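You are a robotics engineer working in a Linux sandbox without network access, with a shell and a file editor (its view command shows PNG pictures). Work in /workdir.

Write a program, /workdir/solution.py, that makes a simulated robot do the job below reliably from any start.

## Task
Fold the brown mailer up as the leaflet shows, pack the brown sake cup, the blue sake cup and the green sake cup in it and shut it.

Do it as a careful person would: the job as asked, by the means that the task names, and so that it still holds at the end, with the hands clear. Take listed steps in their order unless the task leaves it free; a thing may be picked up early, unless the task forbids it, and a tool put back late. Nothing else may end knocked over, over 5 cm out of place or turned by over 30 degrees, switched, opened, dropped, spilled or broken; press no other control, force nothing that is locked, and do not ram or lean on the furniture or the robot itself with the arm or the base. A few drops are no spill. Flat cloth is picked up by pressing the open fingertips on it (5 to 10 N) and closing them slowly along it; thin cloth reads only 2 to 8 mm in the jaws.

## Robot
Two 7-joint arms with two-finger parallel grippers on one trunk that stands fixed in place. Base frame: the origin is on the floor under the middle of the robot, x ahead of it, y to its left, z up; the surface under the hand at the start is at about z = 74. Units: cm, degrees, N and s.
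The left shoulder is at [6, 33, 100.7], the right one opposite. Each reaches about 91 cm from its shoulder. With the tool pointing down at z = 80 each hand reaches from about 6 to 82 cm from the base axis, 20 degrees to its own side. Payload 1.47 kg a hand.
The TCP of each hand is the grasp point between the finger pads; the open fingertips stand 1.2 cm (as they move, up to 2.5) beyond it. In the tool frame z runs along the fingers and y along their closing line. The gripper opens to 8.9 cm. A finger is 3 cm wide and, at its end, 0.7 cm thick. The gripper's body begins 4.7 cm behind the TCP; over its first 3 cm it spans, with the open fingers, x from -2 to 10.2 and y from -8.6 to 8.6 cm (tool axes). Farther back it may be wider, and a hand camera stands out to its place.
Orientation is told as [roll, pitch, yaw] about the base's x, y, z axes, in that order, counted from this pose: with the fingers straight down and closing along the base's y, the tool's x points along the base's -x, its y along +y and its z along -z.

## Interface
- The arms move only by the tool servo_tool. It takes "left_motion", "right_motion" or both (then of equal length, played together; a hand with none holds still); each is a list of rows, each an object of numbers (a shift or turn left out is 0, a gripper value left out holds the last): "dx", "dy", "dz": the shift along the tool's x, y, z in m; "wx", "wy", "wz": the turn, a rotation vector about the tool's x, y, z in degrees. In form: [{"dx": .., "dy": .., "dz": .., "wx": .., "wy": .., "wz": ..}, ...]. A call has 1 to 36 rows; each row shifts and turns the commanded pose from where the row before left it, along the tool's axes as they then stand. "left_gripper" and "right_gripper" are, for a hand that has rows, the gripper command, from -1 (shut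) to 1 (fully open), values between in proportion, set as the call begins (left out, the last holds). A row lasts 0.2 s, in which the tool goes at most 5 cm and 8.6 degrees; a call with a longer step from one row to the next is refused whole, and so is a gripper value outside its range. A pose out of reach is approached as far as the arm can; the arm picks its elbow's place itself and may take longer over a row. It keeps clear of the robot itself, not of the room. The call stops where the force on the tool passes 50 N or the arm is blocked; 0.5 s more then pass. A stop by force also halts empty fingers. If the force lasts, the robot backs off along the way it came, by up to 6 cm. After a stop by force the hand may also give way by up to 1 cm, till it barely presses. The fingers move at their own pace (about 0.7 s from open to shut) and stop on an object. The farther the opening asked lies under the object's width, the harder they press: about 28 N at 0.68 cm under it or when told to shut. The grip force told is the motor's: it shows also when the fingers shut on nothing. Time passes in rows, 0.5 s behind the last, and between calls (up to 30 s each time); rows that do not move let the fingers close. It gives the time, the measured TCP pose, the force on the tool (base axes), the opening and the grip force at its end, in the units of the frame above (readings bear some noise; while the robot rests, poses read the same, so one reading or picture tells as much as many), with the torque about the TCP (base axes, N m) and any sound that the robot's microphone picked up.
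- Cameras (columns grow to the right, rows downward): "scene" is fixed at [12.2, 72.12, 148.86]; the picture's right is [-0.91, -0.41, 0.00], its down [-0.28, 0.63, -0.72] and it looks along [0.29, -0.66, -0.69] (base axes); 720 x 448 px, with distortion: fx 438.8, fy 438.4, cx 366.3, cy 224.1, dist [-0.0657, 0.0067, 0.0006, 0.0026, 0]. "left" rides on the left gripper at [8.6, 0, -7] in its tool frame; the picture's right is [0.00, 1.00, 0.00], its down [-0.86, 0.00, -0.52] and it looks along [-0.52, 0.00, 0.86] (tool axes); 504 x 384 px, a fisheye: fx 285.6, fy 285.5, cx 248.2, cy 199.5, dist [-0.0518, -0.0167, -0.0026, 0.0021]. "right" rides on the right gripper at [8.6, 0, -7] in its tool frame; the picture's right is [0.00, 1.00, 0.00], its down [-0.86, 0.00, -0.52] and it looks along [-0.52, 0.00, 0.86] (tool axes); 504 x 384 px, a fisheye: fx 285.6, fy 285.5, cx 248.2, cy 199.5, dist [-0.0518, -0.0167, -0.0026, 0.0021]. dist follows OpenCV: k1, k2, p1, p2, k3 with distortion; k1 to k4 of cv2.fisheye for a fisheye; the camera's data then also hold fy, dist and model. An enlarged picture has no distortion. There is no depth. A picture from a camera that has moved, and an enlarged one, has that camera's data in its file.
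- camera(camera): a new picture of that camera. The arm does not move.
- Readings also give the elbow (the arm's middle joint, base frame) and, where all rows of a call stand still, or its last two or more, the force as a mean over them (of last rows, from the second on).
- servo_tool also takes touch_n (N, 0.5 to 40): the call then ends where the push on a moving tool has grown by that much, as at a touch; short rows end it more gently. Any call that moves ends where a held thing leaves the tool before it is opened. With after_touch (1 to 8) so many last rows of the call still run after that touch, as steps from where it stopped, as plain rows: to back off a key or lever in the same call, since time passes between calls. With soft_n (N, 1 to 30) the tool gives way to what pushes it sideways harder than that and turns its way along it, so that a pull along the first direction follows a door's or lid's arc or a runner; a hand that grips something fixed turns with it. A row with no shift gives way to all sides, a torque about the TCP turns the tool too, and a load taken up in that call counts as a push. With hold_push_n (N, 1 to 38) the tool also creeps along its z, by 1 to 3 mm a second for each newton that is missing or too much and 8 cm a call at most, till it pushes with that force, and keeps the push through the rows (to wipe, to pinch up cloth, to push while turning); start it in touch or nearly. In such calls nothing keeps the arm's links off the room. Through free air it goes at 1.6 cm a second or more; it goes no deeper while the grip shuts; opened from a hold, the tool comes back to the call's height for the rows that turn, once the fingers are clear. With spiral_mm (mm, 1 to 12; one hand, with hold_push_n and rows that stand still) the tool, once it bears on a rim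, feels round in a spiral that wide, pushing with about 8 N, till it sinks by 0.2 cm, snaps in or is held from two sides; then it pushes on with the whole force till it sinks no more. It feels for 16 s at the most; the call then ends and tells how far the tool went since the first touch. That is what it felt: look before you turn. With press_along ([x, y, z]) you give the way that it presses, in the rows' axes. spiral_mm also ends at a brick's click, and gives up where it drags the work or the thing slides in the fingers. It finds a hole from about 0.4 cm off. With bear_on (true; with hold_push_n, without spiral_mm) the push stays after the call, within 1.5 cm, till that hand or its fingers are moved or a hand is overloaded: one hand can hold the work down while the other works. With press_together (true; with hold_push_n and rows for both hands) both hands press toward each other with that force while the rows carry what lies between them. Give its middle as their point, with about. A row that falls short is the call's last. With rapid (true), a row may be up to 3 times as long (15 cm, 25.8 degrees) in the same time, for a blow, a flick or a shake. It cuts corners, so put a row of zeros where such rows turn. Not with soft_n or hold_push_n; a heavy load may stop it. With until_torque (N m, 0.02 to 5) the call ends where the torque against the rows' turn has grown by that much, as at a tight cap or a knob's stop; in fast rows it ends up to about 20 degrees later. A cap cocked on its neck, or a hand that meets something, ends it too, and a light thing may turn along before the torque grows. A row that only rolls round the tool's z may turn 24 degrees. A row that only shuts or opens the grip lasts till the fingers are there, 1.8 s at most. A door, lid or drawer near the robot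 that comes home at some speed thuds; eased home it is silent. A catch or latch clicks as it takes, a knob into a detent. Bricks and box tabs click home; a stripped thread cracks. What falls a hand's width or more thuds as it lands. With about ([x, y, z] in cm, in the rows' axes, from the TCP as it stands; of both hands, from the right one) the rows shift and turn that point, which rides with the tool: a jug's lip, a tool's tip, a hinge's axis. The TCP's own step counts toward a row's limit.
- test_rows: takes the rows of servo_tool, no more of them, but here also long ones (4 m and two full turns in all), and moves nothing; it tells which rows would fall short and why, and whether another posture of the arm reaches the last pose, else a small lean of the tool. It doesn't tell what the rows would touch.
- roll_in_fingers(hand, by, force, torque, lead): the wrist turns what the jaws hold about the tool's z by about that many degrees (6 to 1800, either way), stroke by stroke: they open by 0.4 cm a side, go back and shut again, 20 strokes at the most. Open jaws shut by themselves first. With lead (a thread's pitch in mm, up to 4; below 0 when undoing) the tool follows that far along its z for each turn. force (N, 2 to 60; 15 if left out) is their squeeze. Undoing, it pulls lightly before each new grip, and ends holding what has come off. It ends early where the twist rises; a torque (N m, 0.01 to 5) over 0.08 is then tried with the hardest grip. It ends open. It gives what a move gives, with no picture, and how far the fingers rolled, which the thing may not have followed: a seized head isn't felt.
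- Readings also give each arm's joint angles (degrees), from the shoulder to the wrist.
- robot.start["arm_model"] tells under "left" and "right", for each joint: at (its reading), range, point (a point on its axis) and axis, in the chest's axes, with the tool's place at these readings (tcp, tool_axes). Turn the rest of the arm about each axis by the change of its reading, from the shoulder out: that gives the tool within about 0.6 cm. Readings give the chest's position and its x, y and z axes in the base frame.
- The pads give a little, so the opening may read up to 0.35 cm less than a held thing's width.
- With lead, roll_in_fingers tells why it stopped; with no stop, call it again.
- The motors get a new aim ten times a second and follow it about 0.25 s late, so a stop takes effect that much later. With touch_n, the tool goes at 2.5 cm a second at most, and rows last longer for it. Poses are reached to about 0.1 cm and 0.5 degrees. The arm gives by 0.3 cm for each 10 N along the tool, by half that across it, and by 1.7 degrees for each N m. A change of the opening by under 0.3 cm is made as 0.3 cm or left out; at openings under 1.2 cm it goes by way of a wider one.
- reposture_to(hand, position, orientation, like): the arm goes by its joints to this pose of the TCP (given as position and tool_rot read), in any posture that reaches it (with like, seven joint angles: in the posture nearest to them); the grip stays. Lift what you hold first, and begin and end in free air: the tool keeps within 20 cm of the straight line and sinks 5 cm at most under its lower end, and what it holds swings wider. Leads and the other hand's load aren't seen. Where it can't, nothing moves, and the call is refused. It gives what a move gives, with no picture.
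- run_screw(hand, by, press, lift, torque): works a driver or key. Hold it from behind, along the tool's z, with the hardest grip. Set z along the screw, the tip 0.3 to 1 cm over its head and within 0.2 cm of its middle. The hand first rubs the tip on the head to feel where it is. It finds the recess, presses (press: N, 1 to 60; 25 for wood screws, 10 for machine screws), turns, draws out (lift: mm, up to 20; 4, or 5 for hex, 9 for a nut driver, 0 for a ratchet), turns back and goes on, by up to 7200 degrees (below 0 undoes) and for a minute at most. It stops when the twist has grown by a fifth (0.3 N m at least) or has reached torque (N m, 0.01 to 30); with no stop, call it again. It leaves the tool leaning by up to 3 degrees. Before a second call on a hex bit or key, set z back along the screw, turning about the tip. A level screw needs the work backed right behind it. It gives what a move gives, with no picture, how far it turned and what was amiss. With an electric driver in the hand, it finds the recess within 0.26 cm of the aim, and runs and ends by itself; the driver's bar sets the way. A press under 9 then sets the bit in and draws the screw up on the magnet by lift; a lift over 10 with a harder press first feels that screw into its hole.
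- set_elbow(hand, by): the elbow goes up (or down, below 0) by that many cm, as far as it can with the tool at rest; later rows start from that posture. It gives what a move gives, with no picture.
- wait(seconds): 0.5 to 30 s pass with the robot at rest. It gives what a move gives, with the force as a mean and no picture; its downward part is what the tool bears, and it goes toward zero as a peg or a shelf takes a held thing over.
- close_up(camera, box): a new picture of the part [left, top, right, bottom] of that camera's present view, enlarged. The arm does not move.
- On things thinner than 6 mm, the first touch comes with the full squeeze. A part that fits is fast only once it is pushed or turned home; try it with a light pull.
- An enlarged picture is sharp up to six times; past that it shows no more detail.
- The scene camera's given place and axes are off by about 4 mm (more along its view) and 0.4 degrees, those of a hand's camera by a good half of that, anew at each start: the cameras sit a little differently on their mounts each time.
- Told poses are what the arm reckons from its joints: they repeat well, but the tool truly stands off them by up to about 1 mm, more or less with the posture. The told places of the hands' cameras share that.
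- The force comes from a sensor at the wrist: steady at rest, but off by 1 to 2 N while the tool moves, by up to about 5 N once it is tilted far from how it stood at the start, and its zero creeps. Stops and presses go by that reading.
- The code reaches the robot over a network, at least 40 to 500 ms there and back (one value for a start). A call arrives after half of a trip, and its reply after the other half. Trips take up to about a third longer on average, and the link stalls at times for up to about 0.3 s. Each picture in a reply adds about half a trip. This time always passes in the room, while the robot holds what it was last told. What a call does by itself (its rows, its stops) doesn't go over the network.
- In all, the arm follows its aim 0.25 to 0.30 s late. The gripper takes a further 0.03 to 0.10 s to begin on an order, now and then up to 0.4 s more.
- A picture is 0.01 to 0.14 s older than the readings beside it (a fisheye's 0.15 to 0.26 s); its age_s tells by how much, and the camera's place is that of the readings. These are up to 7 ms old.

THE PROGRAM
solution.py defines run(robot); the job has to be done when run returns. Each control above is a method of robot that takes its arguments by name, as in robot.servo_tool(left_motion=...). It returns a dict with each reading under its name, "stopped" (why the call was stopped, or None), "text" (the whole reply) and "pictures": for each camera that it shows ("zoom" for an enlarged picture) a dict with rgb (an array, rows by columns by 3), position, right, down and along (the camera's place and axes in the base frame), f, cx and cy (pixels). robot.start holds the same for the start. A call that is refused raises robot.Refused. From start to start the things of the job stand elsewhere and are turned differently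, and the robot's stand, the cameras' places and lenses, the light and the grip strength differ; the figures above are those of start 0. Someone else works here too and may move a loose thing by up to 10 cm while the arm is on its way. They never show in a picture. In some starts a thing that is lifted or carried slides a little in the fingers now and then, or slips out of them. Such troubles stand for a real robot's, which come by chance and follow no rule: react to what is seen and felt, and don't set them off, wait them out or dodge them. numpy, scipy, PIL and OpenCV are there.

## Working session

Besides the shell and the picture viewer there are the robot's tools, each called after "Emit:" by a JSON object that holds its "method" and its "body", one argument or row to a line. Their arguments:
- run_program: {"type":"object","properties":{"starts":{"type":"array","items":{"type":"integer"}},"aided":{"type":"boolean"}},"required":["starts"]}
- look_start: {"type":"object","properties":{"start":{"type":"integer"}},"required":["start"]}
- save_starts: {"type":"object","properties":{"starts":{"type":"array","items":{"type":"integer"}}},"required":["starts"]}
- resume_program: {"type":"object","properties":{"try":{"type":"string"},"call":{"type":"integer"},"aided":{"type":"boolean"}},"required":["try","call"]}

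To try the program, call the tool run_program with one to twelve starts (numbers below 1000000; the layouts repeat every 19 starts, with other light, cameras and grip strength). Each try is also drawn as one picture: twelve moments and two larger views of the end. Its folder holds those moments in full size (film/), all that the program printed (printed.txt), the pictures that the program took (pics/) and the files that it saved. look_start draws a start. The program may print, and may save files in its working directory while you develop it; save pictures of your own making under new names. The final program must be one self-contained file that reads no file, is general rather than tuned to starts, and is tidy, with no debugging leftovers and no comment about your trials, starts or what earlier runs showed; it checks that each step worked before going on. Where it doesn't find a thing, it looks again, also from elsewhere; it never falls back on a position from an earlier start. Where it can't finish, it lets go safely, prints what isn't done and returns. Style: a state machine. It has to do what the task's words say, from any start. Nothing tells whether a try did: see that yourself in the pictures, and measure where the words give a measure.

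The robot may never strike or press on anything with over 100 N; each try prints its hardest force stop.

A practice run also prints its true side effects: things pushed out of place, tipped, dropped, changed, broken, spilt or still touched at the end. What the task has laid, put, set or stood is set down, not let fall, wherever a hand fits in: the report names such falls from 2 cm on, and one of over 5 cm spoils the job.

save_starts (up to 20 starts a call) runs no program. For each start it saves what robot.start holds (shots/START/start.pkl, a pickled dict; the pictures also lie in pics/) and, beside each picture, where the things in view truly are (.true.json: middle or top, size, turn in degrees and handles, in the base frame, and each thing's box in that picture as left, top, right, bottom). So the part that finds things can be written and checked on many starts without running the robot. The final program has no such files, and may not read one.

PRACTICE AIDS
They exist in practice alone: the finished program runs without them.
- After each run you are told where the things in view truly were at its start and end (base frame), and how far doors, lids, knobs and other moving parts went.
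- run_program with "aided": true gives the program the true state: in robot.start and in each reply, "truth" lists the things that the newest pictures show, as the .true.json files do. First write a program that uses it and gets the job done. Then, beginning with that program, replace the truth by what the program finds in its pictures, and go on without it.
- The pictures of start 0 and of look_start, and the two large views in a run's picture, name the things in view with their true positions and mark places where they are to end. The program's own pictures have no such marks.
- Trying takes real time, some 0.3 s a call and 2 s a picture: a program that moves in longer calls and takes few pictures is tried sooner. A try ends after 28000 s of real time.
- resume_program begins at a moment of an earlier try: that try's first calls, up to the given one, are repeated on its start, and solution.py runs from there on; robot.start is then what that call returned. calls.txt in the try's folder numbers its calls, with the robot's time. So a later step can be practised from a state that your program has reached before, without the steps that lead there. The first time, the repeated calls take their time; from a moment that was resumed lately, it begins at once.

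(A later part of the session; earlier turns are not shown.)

View /workdir/tmp/m.png

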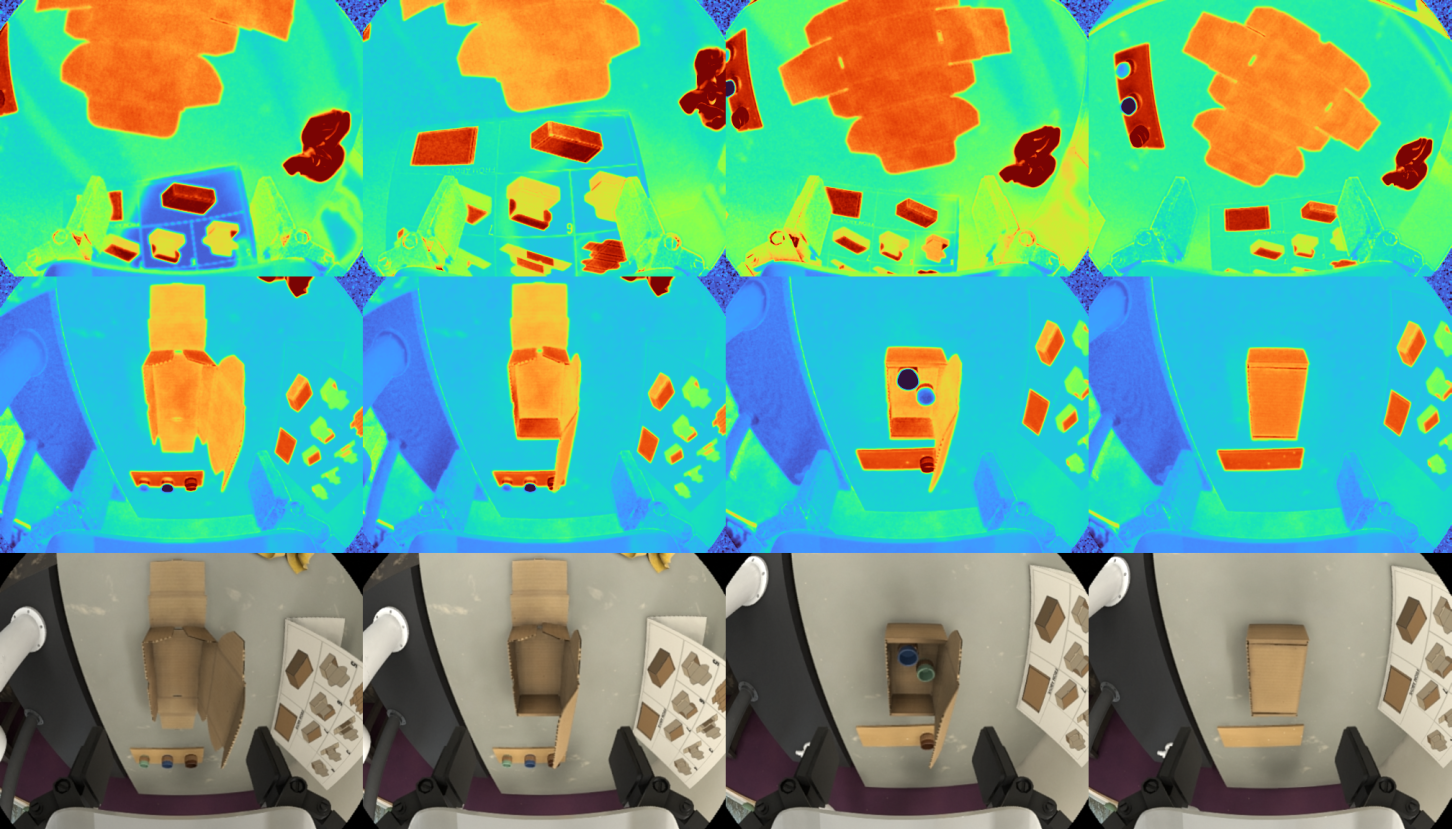

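```bash
cd /workdir && ls . dev runs | head -120 && wc -l dev/*.py
```

```text
.:
__pycache__
dev
lib0.py
mk.sh
montage.py
pics
rect.py
runs
shots
show.sh
sim.sh
solution.py
start0
tmp

dev:
aid.py
core.py
core_old.py
ik.py
job.py
model.py
run.py
sim.py
standin.py
steps.py
steps_old.py

runs:
002_start5
003_start5
004_start5
005_start5
006_start2
007_start2
008_start2
009_start2
010_start2
011_start2
012_start2
013_start0
014_start0
015_start0
016_start0
017_start0
018_start0
019_start0
020_start0
021_start0
022_start0
023_start0
024_start0
025_start0
026_start0
027_start0
028_start0
029_start0
030_start0
031_start0
032_start0
033_start0
034_start0
035_start1
035_start22
035_start52
035_start73
036_start52
037_start52
   62 dev/aid.py
  174 dev/core.py
  151 dev/core_old.py
   20 dev/ik.py
   75 dev/job.py
   46 dev/model.py
    5 dev/run.py
   11 dev/sim.py
  220 dev/standin.py
  476 dev/steps.py
  445 dev/steps_old.py
 1685 total
```

```bash
cd /workdir && cat dev/core.py dev/model.py
```

```text
from collections import namedtuple
from functools import partial

import numpy as np
import cv2
from scipy.spatial.transform import Rotation as Rot

TABLE = 74.0
DOWN = np.diag([-1.0, 1.0, -1.0])      # tool axes with the fingers straight down
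FULL = 8.9                             # widest opening
HANDS = ('left', 'right')
SIDE = {'left': 1, 'right': -1}
OTHER = {'left': 'right', 'right': 'left'}


class Failed(Exception):
    """A step did not work."""


def vec(*values):
    return np.array(values, float)


def sin(angle):
    return np.sin(np.radians(angle))


def cos(angle):
    return np.cos(np.radians(angle))


def turn(*rotvec):
    return Rot.from_rotvec(rotvec, degrees=True).as_matrix()


def sweep(first, last, step=6.0):
    return np.linspace(first, last, int(np.ceil(abs(last - first) / step)) + 1)


def heading(angle):
    return vec(cos(angle), sin(angle))


def raised(pose, by):
    return pose[0] + vec(0, 0, by), pose[1]


def drawn_back(pose, by):
    return pose[0] - by * pose[1][:, 2], pose[1]


def yaw_and_lean(hand, axes):
    """Splits a tool's orientation; the yaw is counted within the range of that hand's wrist."""
    lean = Rot.align_vectors([-axes[:, 2]], [[0, 0, 1]])[0]
    flat = lean.as_matrix().T @ axes @ DOWN
    yaw = SIDE[hand] * np.degrees(np.arctan2(flat[1, 0], flat[0, 0]))
    return SIDE[hand] * ((yaw + 40) % 360 - 40), lean.as_rotvec(degrees=True)


def tip_length(opening):
    """How far the fingertips stand beyond the TCP."""
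    return np.sqrt(5.5 ** 2 - (opening / 2 - 0.9) ** 2) - 3.0


class Frame:
    """A place on the table: u ahead, v to the left, z up."""

    def __init__(self, x, y, yaw):
        self.origin, self.yaw = vec(x, y, TABLE), yaw
        self.axes = turn(0, 0, yaw)

    def point(self, uvz):
        return self.origin + np.asarray(uvz, float) @ self.axes.T

    def local(self, xyz):
        return (np.asarray(xyz, float) - self.origin) @ self.axes

    def pose(self, uvz, yaw=0, lean=(0, 0), opening=0.0, at=(0, 0, 0)):
        """The tool pose that puts the gripper's point `at` (tool axes, from the middle of the
        fingertips) on `uvz`, with the hand leaning toward +u and +v by `lean` degrees."""
        axes = self.axes @ turn(-lean[1], lean[0], 0) @ turn(0, 0, yaw) @ DOWN
        return self.point(uvz) - axes @ (vec(*at) + vec(0, 0, tip_length(opening))), axes


class Arms:
    """Turns lists of poses into servo rows and keeps track of the commanded poses."""

    def __init__(self, robot):
        self.robot, self.reading = robot, robot.start
        self.aim = {hand: self.pose(hand) for hand in HANDS}
        self.clicks = 0
        self.log = None

    def pose(self, hand):
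        angles = self.reading[hand + '_tool_rot']
        return (vec(*self.reading[hand + '_position']),
                Rot.from_euler('xyz', angles, degrees=True).as_matrix() @ DOWN)

    def force(self, hand):
        return vec(*self.reading[hand + '_contact_force'])

    def opening(self, hand):
        return self.reading[hand + '_opening']

    def move(self, hand, way, opening=None, step=4.0, **options):
        return self.move_both({hand: way}, {hand: opening}, step, **options)

    def move_both(self, ways, openings, step=4.0, carrying=False, **options):
        """Plays the ways together. Returns whether a touch that was asked for has ended them."""
        before = dict(self.aim)
        counts = np.max([self._counts(hand, way, step) for hand, way in ways.items()], axis=0)
        rows = {hand: self._rows(hand, way, counts) for hand, way in ways.items()}
        grips = {hand + '_gripper': float(np.clip(2 * width / FULL - 1, -1, 1))
                 for hand, width in openings.items() if width is not None}
        for first in range(0, counts.sum(), 36):
            motions = {hand + '_motion': rows[hand][first:first + 36] for hand in ways}
            self.reading = self.robot.servo_tool(**motions, **grips, **options)
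            if self.reading['stopped']:
                break
        stopped = self.reading['stopped'] or ''
        self.clicks += 'click' in self.reading['text']
        for hand, way in ways.items():
            self.aim[hand] = self.pose(hand) if stopped or 'hold_push_n' in options else way[-1]
        if self.log: self.log(ways)
        if not stopped or 'as much as was asked' in stopped:
            return bool(stopped)
        self.aim = {hand: self.pose(hand) for hand in HANDS}
        if carrying or 'left the tool' not in stopped:
            raise Failed('the arm was stopped: ' + stopped)
        for hand in set(HANDS) - set(ways):
            self.move(hand, [before[hand]])
        return self.move_both(self._rest(ways, before), openings, step, **options)

    def _rest(self, ways, before):
        """What is left of interrupted ways."""
        hand, way = next(iter(ways.items()))
        places = [place for place, _ in [before[hand]] + way]
        here = self.aim[hand][0]
        detours = [np.linalg.norm(here - p) + np.linalg.norm(q - here) - np.linalg.norm(q - p)
                   for p, q in zip(places, places[1:])]
        return {hand: way[int(np.argmin(detours)):] for hand, way in ways.items()}

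    def settle(self, hand):
        """In free air: takes out what the commanded pose has strayed from its record."""
        goal = self.aim[hand]
        for slack in (0.2, 0.5):
            place, axes = self.pose(hand)
            if np.linalg.norm(place - goal[0]) < slack and Rot.from_matrix(axes.T @ goal[1]).magnitude() < slack / 14:
                return
            self.aim[hand] = place, axes
            self.move(hand, [goal])
        raise Failed(f'the {hand} hand does not reach its place')

    def grip(self, hand, opening):
        self.move(hand, [self.aim[hand]] * 3, opening)

    def _counts(self, hand, way, step):
        counts = []
        for (p, P), (q, Q) in zip([self.aim[hand]] + way, way):
            twist, length = Rot.from_matrix(P.T @ Q).as_rotvec(degrees=True), np.linalg.norm(q - p)
            most = 23.0 if length < 1e-6 and np.hypot(*twist[:2]) < 1e-6 else 8.4
            counts.append(max(1, int(np.ceil(max(length / step, np.linalg.norm(twist) / most)))))
        return counts

    def _rows(self, hand, way, counts):
        rows = []
        for (p, P), (q, Q), count in zip([self.aim[hand]] + way, way, counts):
            twist = Rot.from_matrix(P.T @ Q).as_rotvec(degrees=True) / count
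            for _ in range(count):
                shift = P.T @ (q - p) / count / 100
                values = (round(float(value), 8) for value in (*shift, *twist))
                rows.append(dict(zip(('dx', 'dy', 'dz', 'wx', 'wy', 'wz'), values)))
                P = P @ turn(*twist)
        return rows


# The mailer, in its own frame: u toward the lid, v to the left, from the middle of its base.
CARD, HALF = 0.28, 0.14
BASE_U, BASE_V = 5.15, 9.83
WALL, LID, FLAP = 6.3, 9.95, 5.7
FLAP_U = BASE_U + WALL + LID
HIGH = 27.0                            # TCP height that clears the standing lid
STIFFNESS = vec(14, 14, 30)            # of an arm, N/cm

Edge = namedtuple('Edge', 'hinge out length')
Panel = namedtuple('Panel', 'parent hinge axis outline')
Cup = namedtuple('Cup', 'name width place')
CUPS = (Cup('green', 3.6, (2.3, 0.15)), Cup('blue', 4.0, (-1.2, 4.4)), Cup('brown', 4.4, (-1.1, -4.2)))
CUP_HEIGHT = 3.8


def rectangle(u0, u1, v0, v1):
    return [(u0, v0), (u1, v0), (u1, v1), (u0, v1)]


def blank():
    """The panels of the flat blank, each with its crease; parents come first."""
    flap = [(21.41, 8.25), (24.9, 8.25), (26.45, 7.6), (27.1, 6.05)]
    ear = vec((5.45, 9.5), (11.25, 9.5), (11.15, 11.8), (9.6, 14.25), (5.85, 14.25), (5.45, 13.85))
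    wing = vec((11.75, 8.7), (20.8, 8.7), (18.9, 14.1), (15.95, 14.1), (14.36, 13.0), (12.96, 11.7), (11.96, 10.2))
    inner = vec((-4.9, 16.83), (4.9, 16.83), (4.65, 22.95), (-4.65, 22.95))
    panels = {
        'base': Panel(None, (0, 0), (0, 0), rectangle(-BASE_U, BASE_U, -BASE_V, BASE_V)),
        'front wall': Panel('base', (-BASE_U, 0), (0, 1), rectangle(-11.45, -BASE_U, -9.5, 9.5)),
        'back wall': Panel('base', (BASE_U, 0), (0, -1), rectangle(BASE_U, 11.45, -9.5, 9.5)),
        'lid': Panel('back wall', (11.45, 0), (0, -1), rectangle(11.45, FLAP_U, -8.7, 8.7)),
        'flap': Panel('lid', (FLAP_U, 0), (0, -1), flap + [(u, -v) for u, v in flap[::-1]])}
    for hand, s in SIDE.items():
        panels.update({
            f'{hand} front ear': Panel('front wall', (0, s * 9.5), (s, 0), ear * (-1, s)),
            f'{hand} back ear': Panel('back wall', (0, s * 9.5), (s, 0), ear * (1, s)),
            f'{hand} wing': Panel('lid', (0, s * 8.7), (s, 0), wing * (1, s)),
            f'{hand} outer wall': Panel('base', (0, s * BASE_V), (s, 0), rectangle(-5.3, 5.3, s * BASE_V, s * 16.14)),
            f'{hand} wall top': Panel(f'{hand} outer wall', (0, s * 16.14), (s, 0),
                                      rectangle(-4.95, 4.95, s * 16.14, s * 16.83)),
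            f'{hand} inner wall': Panel(f'{hand} wall top', (0, s * 16.83), (s, 0), inner * (1, s))})
    return panels


PANELS = blank()
```

```bash
cd /workdir && cat dev/steps.py
```

```text
class Hands:
    """Ways of getting about and of holding the mailer, which the steps of the job share."""

    def __init__(self, robot):
        self.robot = robot
        self.arms = Arms(robot)
        self.box = None
        self.folds = dict.fromkeys(PANELS, 0.0)
        self.pinching = {}
        self.pressing = {}
        self.note = lambda *a: None

    def travel(self, hand, pose, opening=None, height=HIGH):
        """Goes up, over and down to a pose. The wrist turns at the end that is farther from the other hand."""
        ends = [self.arms.aim[hand], pose]
        inward = SIDE[hand] * (ends[0][0][1] - pose[0][1]) > 0
        outer, inner = ends if inward else ends[::-1]
        (yaw0, lean0), (yaw1, lean1) = (yaw_and_lean(hand, axes) for _, axes in (outer, inner))
        first, last = (vec(*place[:2], max(place[2], TABLE + height)) for place, _ in (outer, inner))
        middle = np.clip(45 * SIDE[hand], *sorted((yaw0, yaw1))) if abs(yaw1) < 45 else yaw1
        way = [(first, turn(*lean0) @ turn(0, 0, yaw) @ DOWN) for yaw in sweep(yaw0, middle, 90)]
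        for share in (0.5, 1.0):
            axes = turn(*(lean0 + share * (lean1 - lean0))) @ turn(0, 0, middle + share * (yaw1 - middle)) @ DOWN
            way.append((first + share * (last - first), axes))
        self.arms.move(hand, (way if inward else way[::-1]) + [pose], opening)
        self.arms.settle(hand)

    def dwell(self, seconds):
        """Holds a fold still, so that the crease takes its set."""
        calls = int(np.ceil(seconds / 30))
        for _ in range(calls):
            self.robot.wait(seconds=seconds / calls)

    def press(self, hand, pose, push):
        """Holds the card down, from a pose that just touches it, with this push (box axes, N)."""
        arms = self.arms
        arms.move(hand, [raised(pose, 1.0)], step=2.0)
        free = arms.force(hand)
        self.pressing[hand] = pose
        arms.move(hand, [raised(pose, -0.35)], step=0.4)
        for _ in range(4):
            missing = self.box.axes @ vec(*push) + arms.force(hand) - free
            if np.linalg.norm(missing) < 3.0:
                return
            place, axes = arms.aim[hand]
            arms.move(hand, [(place + np.clip(missing / STIFFNESS, -0.6, 0.6), axes)])
        if (arms.force(hand) - free)[2] < 10:
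            raise Failed('the holding hand found no support')

    def pinch(self, hand, way, release, retreat):
        """Goes this way and takes a panel between the fingers. The opening and the shifts to leave by are kept."""
        if self.arms.move(hand, way, step=2.0, touch_n=9.0):
            raise Failed('the fingers met something on their way to the card')
        self.pinching[hand] = release, retreat
        self.arms.grip(hand, 0.0)
        if not 0.05 < self.arms.opening(hand) < 0.6:
            raise Failed('the card is not between the fingers')

    def let_go(self, hand):
        if hand in self.pressing:
            pose = self.pressing.pop(hand)
            self.arms.move(hand, [pose, raised(pose, 0.3), drawn_back(pose, 3.0)], step=2.0)
        if hand in self.pinching:
            opening, back = self.pinching.pop(hand)
            self.arms.grip(hand, opening)
            self.arms.move(hand, [(self.arms.aim[hand][0] + shift, self.arms.aim[hand][1]) for shift in back], step=3.0)

    def front_grip(self, hand, wall=90, box=None, packed=False):
        """The pose that holds the front wall at this angle; in a packed box, above the cups and inside the wing."""
        box, side = box or self.box, SIDE[hand]
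        v, z, lean = (2.8, 4.6, 10) if packed else (5, 3.3, 20)
        place, axes = box.pose((-BASE_U, v * side, z), 270 * side, (0, lean * side))
        crease, swing = box.point((-BASE_U, 0, HALF)), turn(*box.axes[:, 1] * (wall - 90))
        return crease + swing @ (place - crease), swing @ axes

    def hold_front(self, hand, packed=False):
        """Takes the front wall between the fingers, which also squares the box."""
        place, axes = self.front_grip(hand, 85 if packed else 90, packed=packed)
        ahead = -self.box.axes[:, 0]
        sag = 0.0 if packed else np.clip(WALL * cos(self.folds['front wall']) - 1.0, 0, 2.0)
        above = -axes[:, 2] * (3.0 if packed else 5.0) + sag * ahead
        clear = above + ahead * (3.0 if packed else 0.0)
        self.travel(hand, (place + clear, axes), 3.0 if packed else 6.0)
        way = [(place + shift, axes) for shift in (above, sag * ahead, 0)]
        self.pinch(hand, way, 2.4 if packed else 5.0, [above, clear])

    def lid_grip(self, hand, wall):
        """The pose that holds the lid, across its wing, with the back wall at this angle."""
        box, side = self.box, SIDE[hand]
        place, axes = box.pose((BASE_U, 7.5 * side, 12.0), 270 * side, (0, 50 * side))
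        crease, swing = box.point((BASE_U, 0, HALF)), turn(*box.axes[:, 1] * (90 - wall))
        return crease + swing @ (place - crease), swing @ axes

    def hold_lid(self, hand, first, last):
        """Takes the lid with the back wall at the first angle and turns the wall to the last."""
        pose = self.lid_grip(hand, first)
        self.travel(hand, drawn_back(pose, 7.5), 7.0)
        self.pinch(hand, [pose], 5.0, [-7.0 * pose[1][:, 2]])
        self.arms.move(hand, [self.lid_grip(hand, wall) for wall in sweep(first, last, 4)])

    def hold_flat(self, hand, pose, opening, push):
        self.travel(hand, raised(pose, 2.0), opening)
        self.press(hand, pose, push)

    def hold_rim(self, hand):
        """Presses on the outer rim of a side wall, clear of the wing's way."""
        side = SIDE[hand]
        pose = self.box.pose((2.5, side * (BASE_V + HALF), WALL + CARD), 270 * side, (0, 24 * side), at=(-0.75, 0, 0))
        self.travel(hand, (pose[0] + self.box.axes @ (0, 4 * side, 1.5), pose[1]), 0.0)
        self.press(hand, pose, (0, 0, -20))

    def at_edge(self, edge, angle, back=0.0, below=0.0, lean=0.0):
        """The narrow side of the shut fingers on the free edge of a panel that stands at this angle."""
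        out, slope = vec(*edge.out, 0), max(angle, 90)
        across, up = edge.length * heading(angle) - below * heading(slope) + (back, 0)
        inward = np.round(self.box.pose((0, 0, 0))[1].T @ self.box.axes @ -out)
        return self.box.pose(vec(*edge.hinge, up) + across * out, 0, lean * out[:2], at=1.5 * inward)

    def lift_edge(self, hand, edge):
        """Raises a panel that lies flat: a fingertip pushes on its free edge and carries it up by friction.
        The first stroke leaves the edge a little above the table, so the second one holds better."""
        arms = self.arms
        outward = self.box.axes @ vec(*edge.out, 0)
        inward = np.round(self.at_edge(edge, 0)[1].T @ -outward).tolist()

        def stroke(first, last, push):
            rises = edge.length * (sin(sweep(first, last, 2.5)) - sin(first))
            arms.move(hand, [raised(arms.aim[hand], rise) for rise in [0, *rises]],
                      hold_push_n=push, press_along=inward)
            return np.linalg.norm(arms.force(hand) - free) > 1.5

        def follow(first, last, ease):
            shift = arms.aim[hand][0] - self.at_edge(edge, first)[0]
            way = [self.at_edge(edge, a, ease * (a - first) / (last - first)) for a in sweep(first, last, 5)]
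            arms.move(hand, [(place + shift, axes) for place, axes in way], step=0.6)

        for attempt, push in enumerate((13, 11, 15, 12, 16, 12)):
            self.travel(hand, raised(self.at_edge(edge, 0, 1.2), 0.6), 0.0, height=3)
            free = arms.force(hand)
            arms.move(hand, [self.at_edge(edge, 0, back, 0.04) for back in (0.8, -0.6)], step=0.3)
            error = (arms.pose(hand)[0] - self.at_edge(edge, 0)[0]) @ outward
            if (arms.force(hand) - free) @ outward < 1.5:
                raise Failed('the fingertip finds no edge')
            self.box.origin += outward * np.clip(error, -0.4, 0.8)
            self.note('lift edge %.2f %.1f' % (error, (arms.force(hand) - free) @ outward))
            done, held = False, stroke(0, 21, push)
            if held and attempt % 2 == 0:
                follow(21, 8, 0.4)
            elif held and stroke(21, 33, 10):
                follow(33, 50, 0.0)
                done = True
            self.note('lift %d %s %s' % (attempt, held, done))
            place, axes = arms.aim[hand]
            arms.move(hand, [(place + outward * ((self.at_edge(edge, 0, 2.0)[0] - place) @ outward), axes)], step=1.0)
            arms.aim[hand] = arms.pose(hand)
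            if done:
                return
        raise Failed('the edge slips off the fingertip')

    def swing(self, edge, angle):
        """The pose that carries a panel at this angle, once its edge is off the table."""
        back = np.interp(angle, (45, 90), (-0.45, 0.0)) + HALF * sin(angle)
        below = np.interp(angle, (45, 75), (0.55, 1.3))
        return self.at_edge(edge, angle, back, below, max(0, angle - 90) / 3)

    def swing_up(self, hand, edge, angle):
        self.travel(hand, self.at_edge(edge, 8, 1.2, 0.55), height=3)
        self.arms.move(hand, [self.swing(edge, a) for a in sweep(8, angle, 5)], step=0.8)


class Steps(Hands):
    """The manoeuvres. Each begins with both hands free and the mailer just seen."""

    def __init__(self, robot):
        super().__init__(robot)
        self.locked = set()

    def slide(self, goal):
        if self.folds['back wall'] < 30:
            return self.slide_blank(goal)
        hand, packed = 'left' if 20 < self.folds['right outer wall'] < 80 else 'right', len(self.locked) == 2
        self.hold_front(hand, packed)
        self.arms.move(hand, [self.front_grip(hand, 85 if packed else 90, goal, packed)], step=1.5)
        self.box = goal

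    def slide_blank(self, goal):
        """Slides the flat blank, a fingertip in each notch between ear and wing."""
        def cage(frame, hand, v, z):
            return frame.pose((12.3, SIDE[hand] * v, z), 270 * SIDE[hand], at=(-1.5, 0, 0))

        box, arms = self.box, self.arms
        for hand in HANDS:
            self.travel(hand, cage(box, hand, 12.6, 1.5), 0.0, height=15)
        arms.move_both({hand: [cage(box, hand, 12.6, -0.04)] for hand in HANDS}, {}, step=0.4)
        frames = [Frame(*(box.origin + share * (goal.origin - box.origin))[:2], box.yaw + share * (goal.yaw - box.yaw))
                  for share in np.linspace(0, 1, 7)]
        arms.move_both({hand: [cage(frame, hand, 11.5, -0.04) for frame in frames] for hand in HANDS}, {}, step=0.6)
        arms.move_both({hand: [cage(goal, hand, 12.6, 0.0), cage(goal, hand, 13, 6)] for hand in HANDS}, {}, step=2)
        self.box = goal

    def fold_front_wall(self):
        box, edge = self.box, Edge((-BASE_U, -2.8), (-1, 0), WALL)
        self.travel('right', self.at_edge(edge, 30, 2.5), 0.0)
        self.hold_flat('left', box.pose((2.2, 0, CARD), 180, (30, 0), FULL, (1.5, 0, 0)), FULL, (-6, 0, -25))
        if self.folds['front wall'] < 18:
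            self.lift_edge('right', edge)
        self.swing_up('right', edge, 141)
        self.dwell(45)
        self.note('front peak')
        self.arms.move('right', [self.swing(edge, a) for a in sweep(135, 70, 5)] + [self.at_edge(edge, 60, 2)], step=1.5)
        self.let_go('left')

    def lift_flap(self):
        """Bends the tuck flap up a little, as a handle for the lid and the back wall."""
        box, edge = self.box, Edge((FLAP_U, 1), (1, 0), FLAP)
        self.travel('left', raised(self.at_edge(edge, 0, 1.2), 12), 0.0)
        self.hold_flat('right', box.pose((13.8, -2, CARD), -270, (0, -35), 3.0, (1.5, 0, 0)), 3.0, (6, 0, -25))
        self.lift_edge('left', edge)
        self.swing_up('left', edge, 65)
        self.arms.move('left', [self.swing(edge, 40), self.at_edge(edge, 30, 2.5)], step=2.0)
        self.let_go('right')

    def fold_back_wall(self):
        """Swings lid and back wall up by the tuck flap, then bends the wall past upright."""
        box, arms = self.box, self.arms

        def chain(angle, flap, reach):
            """The point on the outer face of wall, lid and flap this far from the back crease, and its slope."""
            bends = np.cumsum([angle, min(7.0, angle), flap])
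            runs = np.clip([reach, reach - WALL, reach - WALL - LID], 0, [WALL, LID, FLAP])
            slope = bends[runs > 0][-1]
            return runs @ heading(bends).T + HALF * heading(slope - 90), slope

        def hook(angle, flap, back=0.0):
            edge, slope = chain(angle, flap, WALL + LID + FLAP)
            lean = np.interp(angle, (0, 50), (12, 0))
            tip = edge - np.interp(slope, (30, 60), (1.7, 2.4)) * heading(max(slope, 90 - lean))
            return box.pose((BASE_U + tip[0] + back, -4, HALF + tip[1]), 270, (lean, 0), at=(0, -1.4, 0))

        def push(angle, reach, lean):
            tip = chain(angle, 0, reach)[0]
            return box.pose((BASE_U + tip[0], -4, HALF + tip[1]), 180, (lean, 0), at=(-1.5, 0, 0))

        self.hold_flat('right', box.pose((0, -17.6, CARD), -270, (0, -22), 7.4, (1.5, 0, 0)), 7.4, (0, 0, -24))
        if self.folds['back wall'] < 40:
            self.travel('left', hook(0, 25, 1.0), 0.0, height=16)
            way = [hook(0, flap) for flap in (25, 35, 45)]
            way += [hook(a, np.interp(a, (0, 10, 30, 90), (50, 55, 52, 45))) for a in sweep(2, 102, 4)]
            arms.move('left', way, step=1.5)
            self.dwell(15)
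            arms.move('left', [hook(a, 35) for a in sweep(95, 35, 4)] + [hook(35, 35, 3)], step=2.0)
            self.note('back let down')
        self.travel('left', box.pose((23, -4, 9.0), 180, (15, 0), at=(-1.5, 0, 0)), 0.0,
                    height=12 if self.folds['back wall'] < 40 else HIGH)
        swing = [push(a, 13, np.interp(a, (45, 70), (34, 20))) for a in sweep(38, 104, 8)]
        swing += [push(108, 9, 20), push(113, 5.2, 15)]
        arms.move('left', swing, step=2.0)
        arms.move('left', [push(a, 5.2, 10) for a in sweep(118, 141, 4)], step=1.0)
        self.dwell(45)
        self.note('back peak')
        way = [push(a, 5.2, 10) for a in sweep(137, 118, 4)] + swing[-1:-3:-1]
        arms.move('left', way + [push(a, 13, 20) for a in sweep(104, 60, 3)], step=1.0)
        self.let_go('right')

    def fold_ears(self, hand):
        """Pushes both ears of this hand's side round their creases and well past square."""
        side = SIDE[hand]

        def tip(end, lean, inward, v):
            lean = np.interp(inward, (0.4, 2.4), (lean, -6))
            uvz = end * (BASE_U - inward), side * v, 1.9 + max(inward, 0) / 6
            return self.box.pose(uvz, 90 * side, (end * lean, 54 * side))

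        self.hold_front(OTHER[hand])
        for end, lean, height in ((-1, -6, HIGH), (1, 12, 6)):
            self.travel(hand, tip(end, lean, -3.0, 16.5), 0.0, height)
            way = ((-3.0, 12.7), (-1.4, 12.7), (0.4, 12.5), (1.5, 11.8), (2.4, 10.8), (2.8, 9.8), (2.7, 7.4))
            self.arms.move(hand, [tip(end, lean, *point) for point in way], step=0.7)
            self.dwell(8)
            self.arms.move(hand, [tip(end, lean, 2.8, 16.5)], step=2.0)

    def raise_side(self, hand):
        """The holding hand tips the blank, so that a fingertip gets under the side's strip and swings it up."""
        arms, side, holder = self.arms, SIDE[hand], OTHER[hand]

        def tip(angle, radius):
            v, z = radius * heading(angle)
            return self.box.pose((-2.7, side * (BASE_V + v), z), 180, (0, 56 * side))

        self.hold_front(holder)
        self.travel(hand, tip(9.5, 15.5), 0.0, height=20)
        place, axes = self.front_grip(holder)
        roll, pivot = turn(*self.box.axes[:, 0] * 6 * side), self.box.origin
        arms.move(holder, [(pivot + roll @ (place - pivot) + vec(0, 0, 3.6), roll @ axes)], step=0.7)
        arms.move(hand, [tip(12, 11.8)], step=2.0)
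        arms.move(holder, [self.front_grip(holder, 87 if self.locked else 80)], step=0.7)
        way = [tip(a, np.interp(a, (12, 22, 35, 100), (11.8, 11.5, 10.9, 10.2))) for a in sweep(12, 102)]
        arms.move(hand, way, step=1.2)
        self.dwell(15)
        self.note('side up')
        arms.move(hand, [tip(a, 10.3) for a in sweep(96, 40)] + [tip(40, 15)], step=1.5)
        arms.move(holder, [self.front_grip(holder)], step=0.7)

    def roll_side(self, hand):
        """One finger rolls the inner wall down and out, against the other that backs the outer wall.
        For the first side the other hand keeps the back wall square, so that its ear is not in the way."""
        arms, side, holder, first = self.arms, SIDE[hand], OTHER[hand], not self.locked

        def tip(v, z, opening):
            """The inner finger's gripping face at v."""
            u, yaw = np.interp(z, (4, 8), (-0.8, -1.8)), side * np.interp(v, (11, 17), (0, 15))
            lean = np.interp(z, (3, 8), (-10, -24))
            return self.box.pose((u, side * (v + opening / 2), z), yaw, (lean, 0), opening)

        if first:
            self.hold_lid(holder, min(self.folds['back wall'], 83), 83)
        else:
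            self.hold_front(holder)
        clicks = arms.clicks
        self.travel(hand, tip(22.5, 6.5, 0), 0.0)
        arms.move(hand, [tip(*p, 0) for p in ((19.5, 7.0), (16.5, 9.2), (13.3, 10.3), (11.8, 10.4))], step=1.0)
        if first:
            arms.move(holder, [self.lid_grip(holder, wall) for wall in (85, 87.5, 90)])
        arms.move(hand, [tip(*p, 0) for p in ((10.5, 10.5), (8, 9.8), (6.0, 8.3))], step=1.0)
        for opening in (2.1, 4.2, 6.3):
            arms.move(hand, [tip(5.8, 8.3, opening)] * 2, opening)
        arms.move(hand, [tip(5.5, 5.3, 6.3)], step=0.7)
        self.note('roll 1')
        for opening, backing, z in ((5.5, 11.0, 4.8), (4.7, 10.3, 4.1), (3.9, 10.05, 3.4), (3.9, 10.05, 1.5),
                                    (3.0, 10.05, 1.6), (2.3, 10.05, 1.9), (1.6, 10.05, 2.2)):
            arms.move(hand, [tip(backing - opening, z, opening)] * 2, opening, step=0.7)
        for opening in (0.0, 0.8, 1.4, 3.0):
            arms.move(hand, [tip(9.0, 2.3, 0.95)] * 3, opening)
        self.note('roll open')
        arms.move(hand, [tip(9.0, 9.5, 0.95)])
        self.press_wall_top(hand)
        if arms.clicks == clicks:
            raise Failed(f'the {hand} inner wall did not click home')
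        self.locked.add(hand)

    def press_wall_top(self, hand):
        """Pushes the tab of a rolled wall home in its slot."""
        def tip(z):
            return self.box.pose((-0.5, 9.4 * SIDE[hand], z), 0, (-16, 0))

        self.arms.move(hand, [tip(8.5)] * 2, 0.0)
        self.arms.move(hand, [tip(7.2), tip(6.1)], step=0.4)
        self.arms.move(hand, [tip(10)])

    def cup_grip(self, frame, u, v, floor, width):
        """The pose that holds a cup by its upper half, leaning away from the lid."""
        return frame.pose((u - 0.3, v, floor + CUP_HEIGHT - 1.5), 0, (-18, 0), width)

    def pick_cup(self, cup):
        arms = self.arms
        x, y, floor = self.find_cup(cup)
        pose = self.cup_grip(Frame(x, y, -45), 0, 0, floor, cup.width)
        self.travel('right', raised(pose, 3.5), cup.width + 3.0, height=14)
        x, y, floor = self.check_cup(cup, (x, y, floor))
        pose = self.cup_grip(Frame(x, y, -45), 0, 0, floor, cup.width)
        arms.move('right', [raised(pose, 3.5)])
        if arms.move('right', [pose], step=1.5, touch_n=4.0):
            raise Failed(f'the fingers met something on their way to the {cup.name} cup')
        arms.grip('right', 0.0)
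        if abs(arms.opening('right') + 0.1 - cup.width) > 0.35:
            arms.grip('right', cup.width + 3.0)
            raise Failed(f'the {cup.name} cup is not between the fingers')
        arms.move('right', [raised(pose, 1.5)], step=1.0, carrying=True)

    def place_cup(self, cup):
        arms, (u, v) = self.arms, cup.place

        def pose(u, v, floor):
            return self.cup_grip(self.box, u, v, floor, cup.width)

        here = arms.aim['right']
        way = [(vec(*here[0][:2], pose(0, 0, 8.0)[0][2]), here[1]), pose(-1.2, -16, 8.0), pose(-1.2, v, 8.0)]
        arms.move('right', way, step=2.0, carrying=True)
        self.note('over the box')
        arms.move('right', [pose(min(u, 0), v, 4.0), pose(u, v, CARD + 1.0)], step=2.0, carrying=True)
        arms.move('right', [pose(u, v, CARD - 0.5)], step=0.2, touch_n=3.0, carrying=True)
        arms.grip('right', arms.opening('right') + 0.8)
        arms.move('right', [pose(u, v, CARD + 2.0), pose(min(u, 0) - 1, v, 7.0)], step=1.5)
        arms.move('right', [pose(-4, -6, 12.0)])

    def pack(self, cup):
        self.pick_cup(cup)
        self.place_cup(cup)

    def crease_flap(self):
        """Bends the tuck flap down in front of the held lid."""
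        def tip(angle, gap=0.0):
            z, u = 4.2 * heading(-angle) + (HALF + gap) * heading(90 - angle)
            u += BASE_U + 0.7 * np.tanh((90 - angle) / 10)
            return self.box.pose((u, 0, HALF + WALL + LID + z), -270, (np.interp(angle, (100, 150), (0, -18)), 0))

        self.hold_lid('left', 88, 88)
        self.travel('right', tip(15, 1.0), 0.0)
        self.arms.move('right', [tip(a) for a in sweep(20, 150)], step=1.0)
        self.dwell(2)
        self.arms.move('right', [tip(a) for a in sweep(144, 60)], step=2.0)

    def fold_wing(self, hand):
        """Pushes the wing on this hand's side round its crease, then squeezes it toward the lid."""
        arms, side, holder = self.arms, SIDE[hand], OTHER[hand]

        def tip(inward, v, opening=0.0):
            """The front finger's gripping face this far ahead of the lid."""
            return self.box.pose((BASE_U - inward + opening / 2, side * v, 11.5), 90 * side, (0, 58 * side), opening)

        if self.folds[holder + ' wing'] < 30:
            self.hold_lid(holder, 88, 88)
        else:
            self.hold_front(holder, packed=True)
        self.travel(hand, tip(-3.2, 17), 0.0)
        way = ((-3.2, 12.4), (-1.4, 12.4), (0.5, 12.2), (1.8, 11.3), (2.9, 10.2), (3.1, 9.0), (3.1, 7.2))
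        arms.move(hand, [tip(*point) for point in way], step=0.7)
        arms.move(hand, [tip(3.1, 15)], step=2.0)
        arms.move(hand, [tip(2.4, 15, 5.6)] * 3, 5.6)
        arms.move(hand, [tip(2.4, 8.6, 5.6)], step=1.0)
        for point in ((2.4, 8.4, 4.2), (2.4, 8.0, 2.8), (2.4, 6.4, 2.8), (1.7, 6.0, 2.0), (1.0, 6.0, 1.3)):
            arms.move(hand, [tip(*point)] * 2, point[2], step=0.7)
        self.dwell(3)
        for inward, opening in ((2.0, 2.4), (2.8, 4.0)):
            arms.move(hand, [tip(inward, 6.6, opening)] * 2, opening)
        arms.move(hand, [tip(2.8, 15, 4.0)], step=1.5)

    def shut_lid(self):
        self.hold_rim('left')
        if self.folds['lid'] < 65:
            self.tuck_lid()
        self.press_lid()
        self.let_go('left')

    def tuck_lid(self):
        """One finger swings the lid down while the other bends the tuck flap in behind the front wall."""
        arms = self.arms

        def along(angle, length):
            """The point on a panel's outer face, from its crease; the angle is counted from upright."""
            return length * heading(90 + angle) + HALF * heading(angle)

        def straddle(lid, lean, opening, reach=7.0):
            u, z = vec(BASE_U, WALL + HALF) + along(lid, reach) - opening / 2 * heading(-lean)
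            return self.box.pose((u, -1, z), -90, (lean, 0), opening)

        def tuck(lid, flap):
            """Puts the front fingertip where the flap has this angle."""
            span = along(lid, 7.0) - LID * heading(90 + lid) - along(lid + flap, 3.8)
            lean, opening = -np.degrees(np.arctan2(span[1], span[0])), np.linalg.norm(span)
            arms.move('right', [straddle(lid, lean, opening)] * 2, opening, step=0.5)

        self.travel('right', straddle(-15, 10, FULL, 8), FULL)
        swing = [straddle(lid, np.interp(lid, (-15, 15, 46), (10, 15, 8)), FULL, np.interp(lid, (0, 15), (8, 7)))
                 for lid in sweep(-15, 46, 4)]
        arms.move('right', swing, step=1.0)
        arms.move('right', [straddle(48, 8, 7.0)] * 2, 7.0)
        for lid, flap in ((48, 62), (48, 76), (48, 89), (48, 101), (49, 112), (56, 112), (63, 112)):
            tuck(lid, flap)
        for opening in (4.5, 6.0):
            arms.move('right', [straddle(65, -10, opening)] * 2, opening)
        self.note('flap in')
        arms.move('right', [straddle(lid, np.interp(lid, (66, 90), (-8, 5)), 6.0) for lid in sweep(66, 91, 3)], step=0.5)
        arms.move('right', [raised(arms.aim['right'], 4)], step=0.7)

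    def press_lid(self):
        def tip(z):
            return self.box.pose((-3.4, -1, z), -90)

        self.travel('right', tip(11.0), 0.0, height=13)
        self.arms.move('right', [tip(5.95)], step=0.4)
        self.dwell(5)
        self.note('lid pressed')
        self.arms.move('right', [tip(10)], step=0.4)
```

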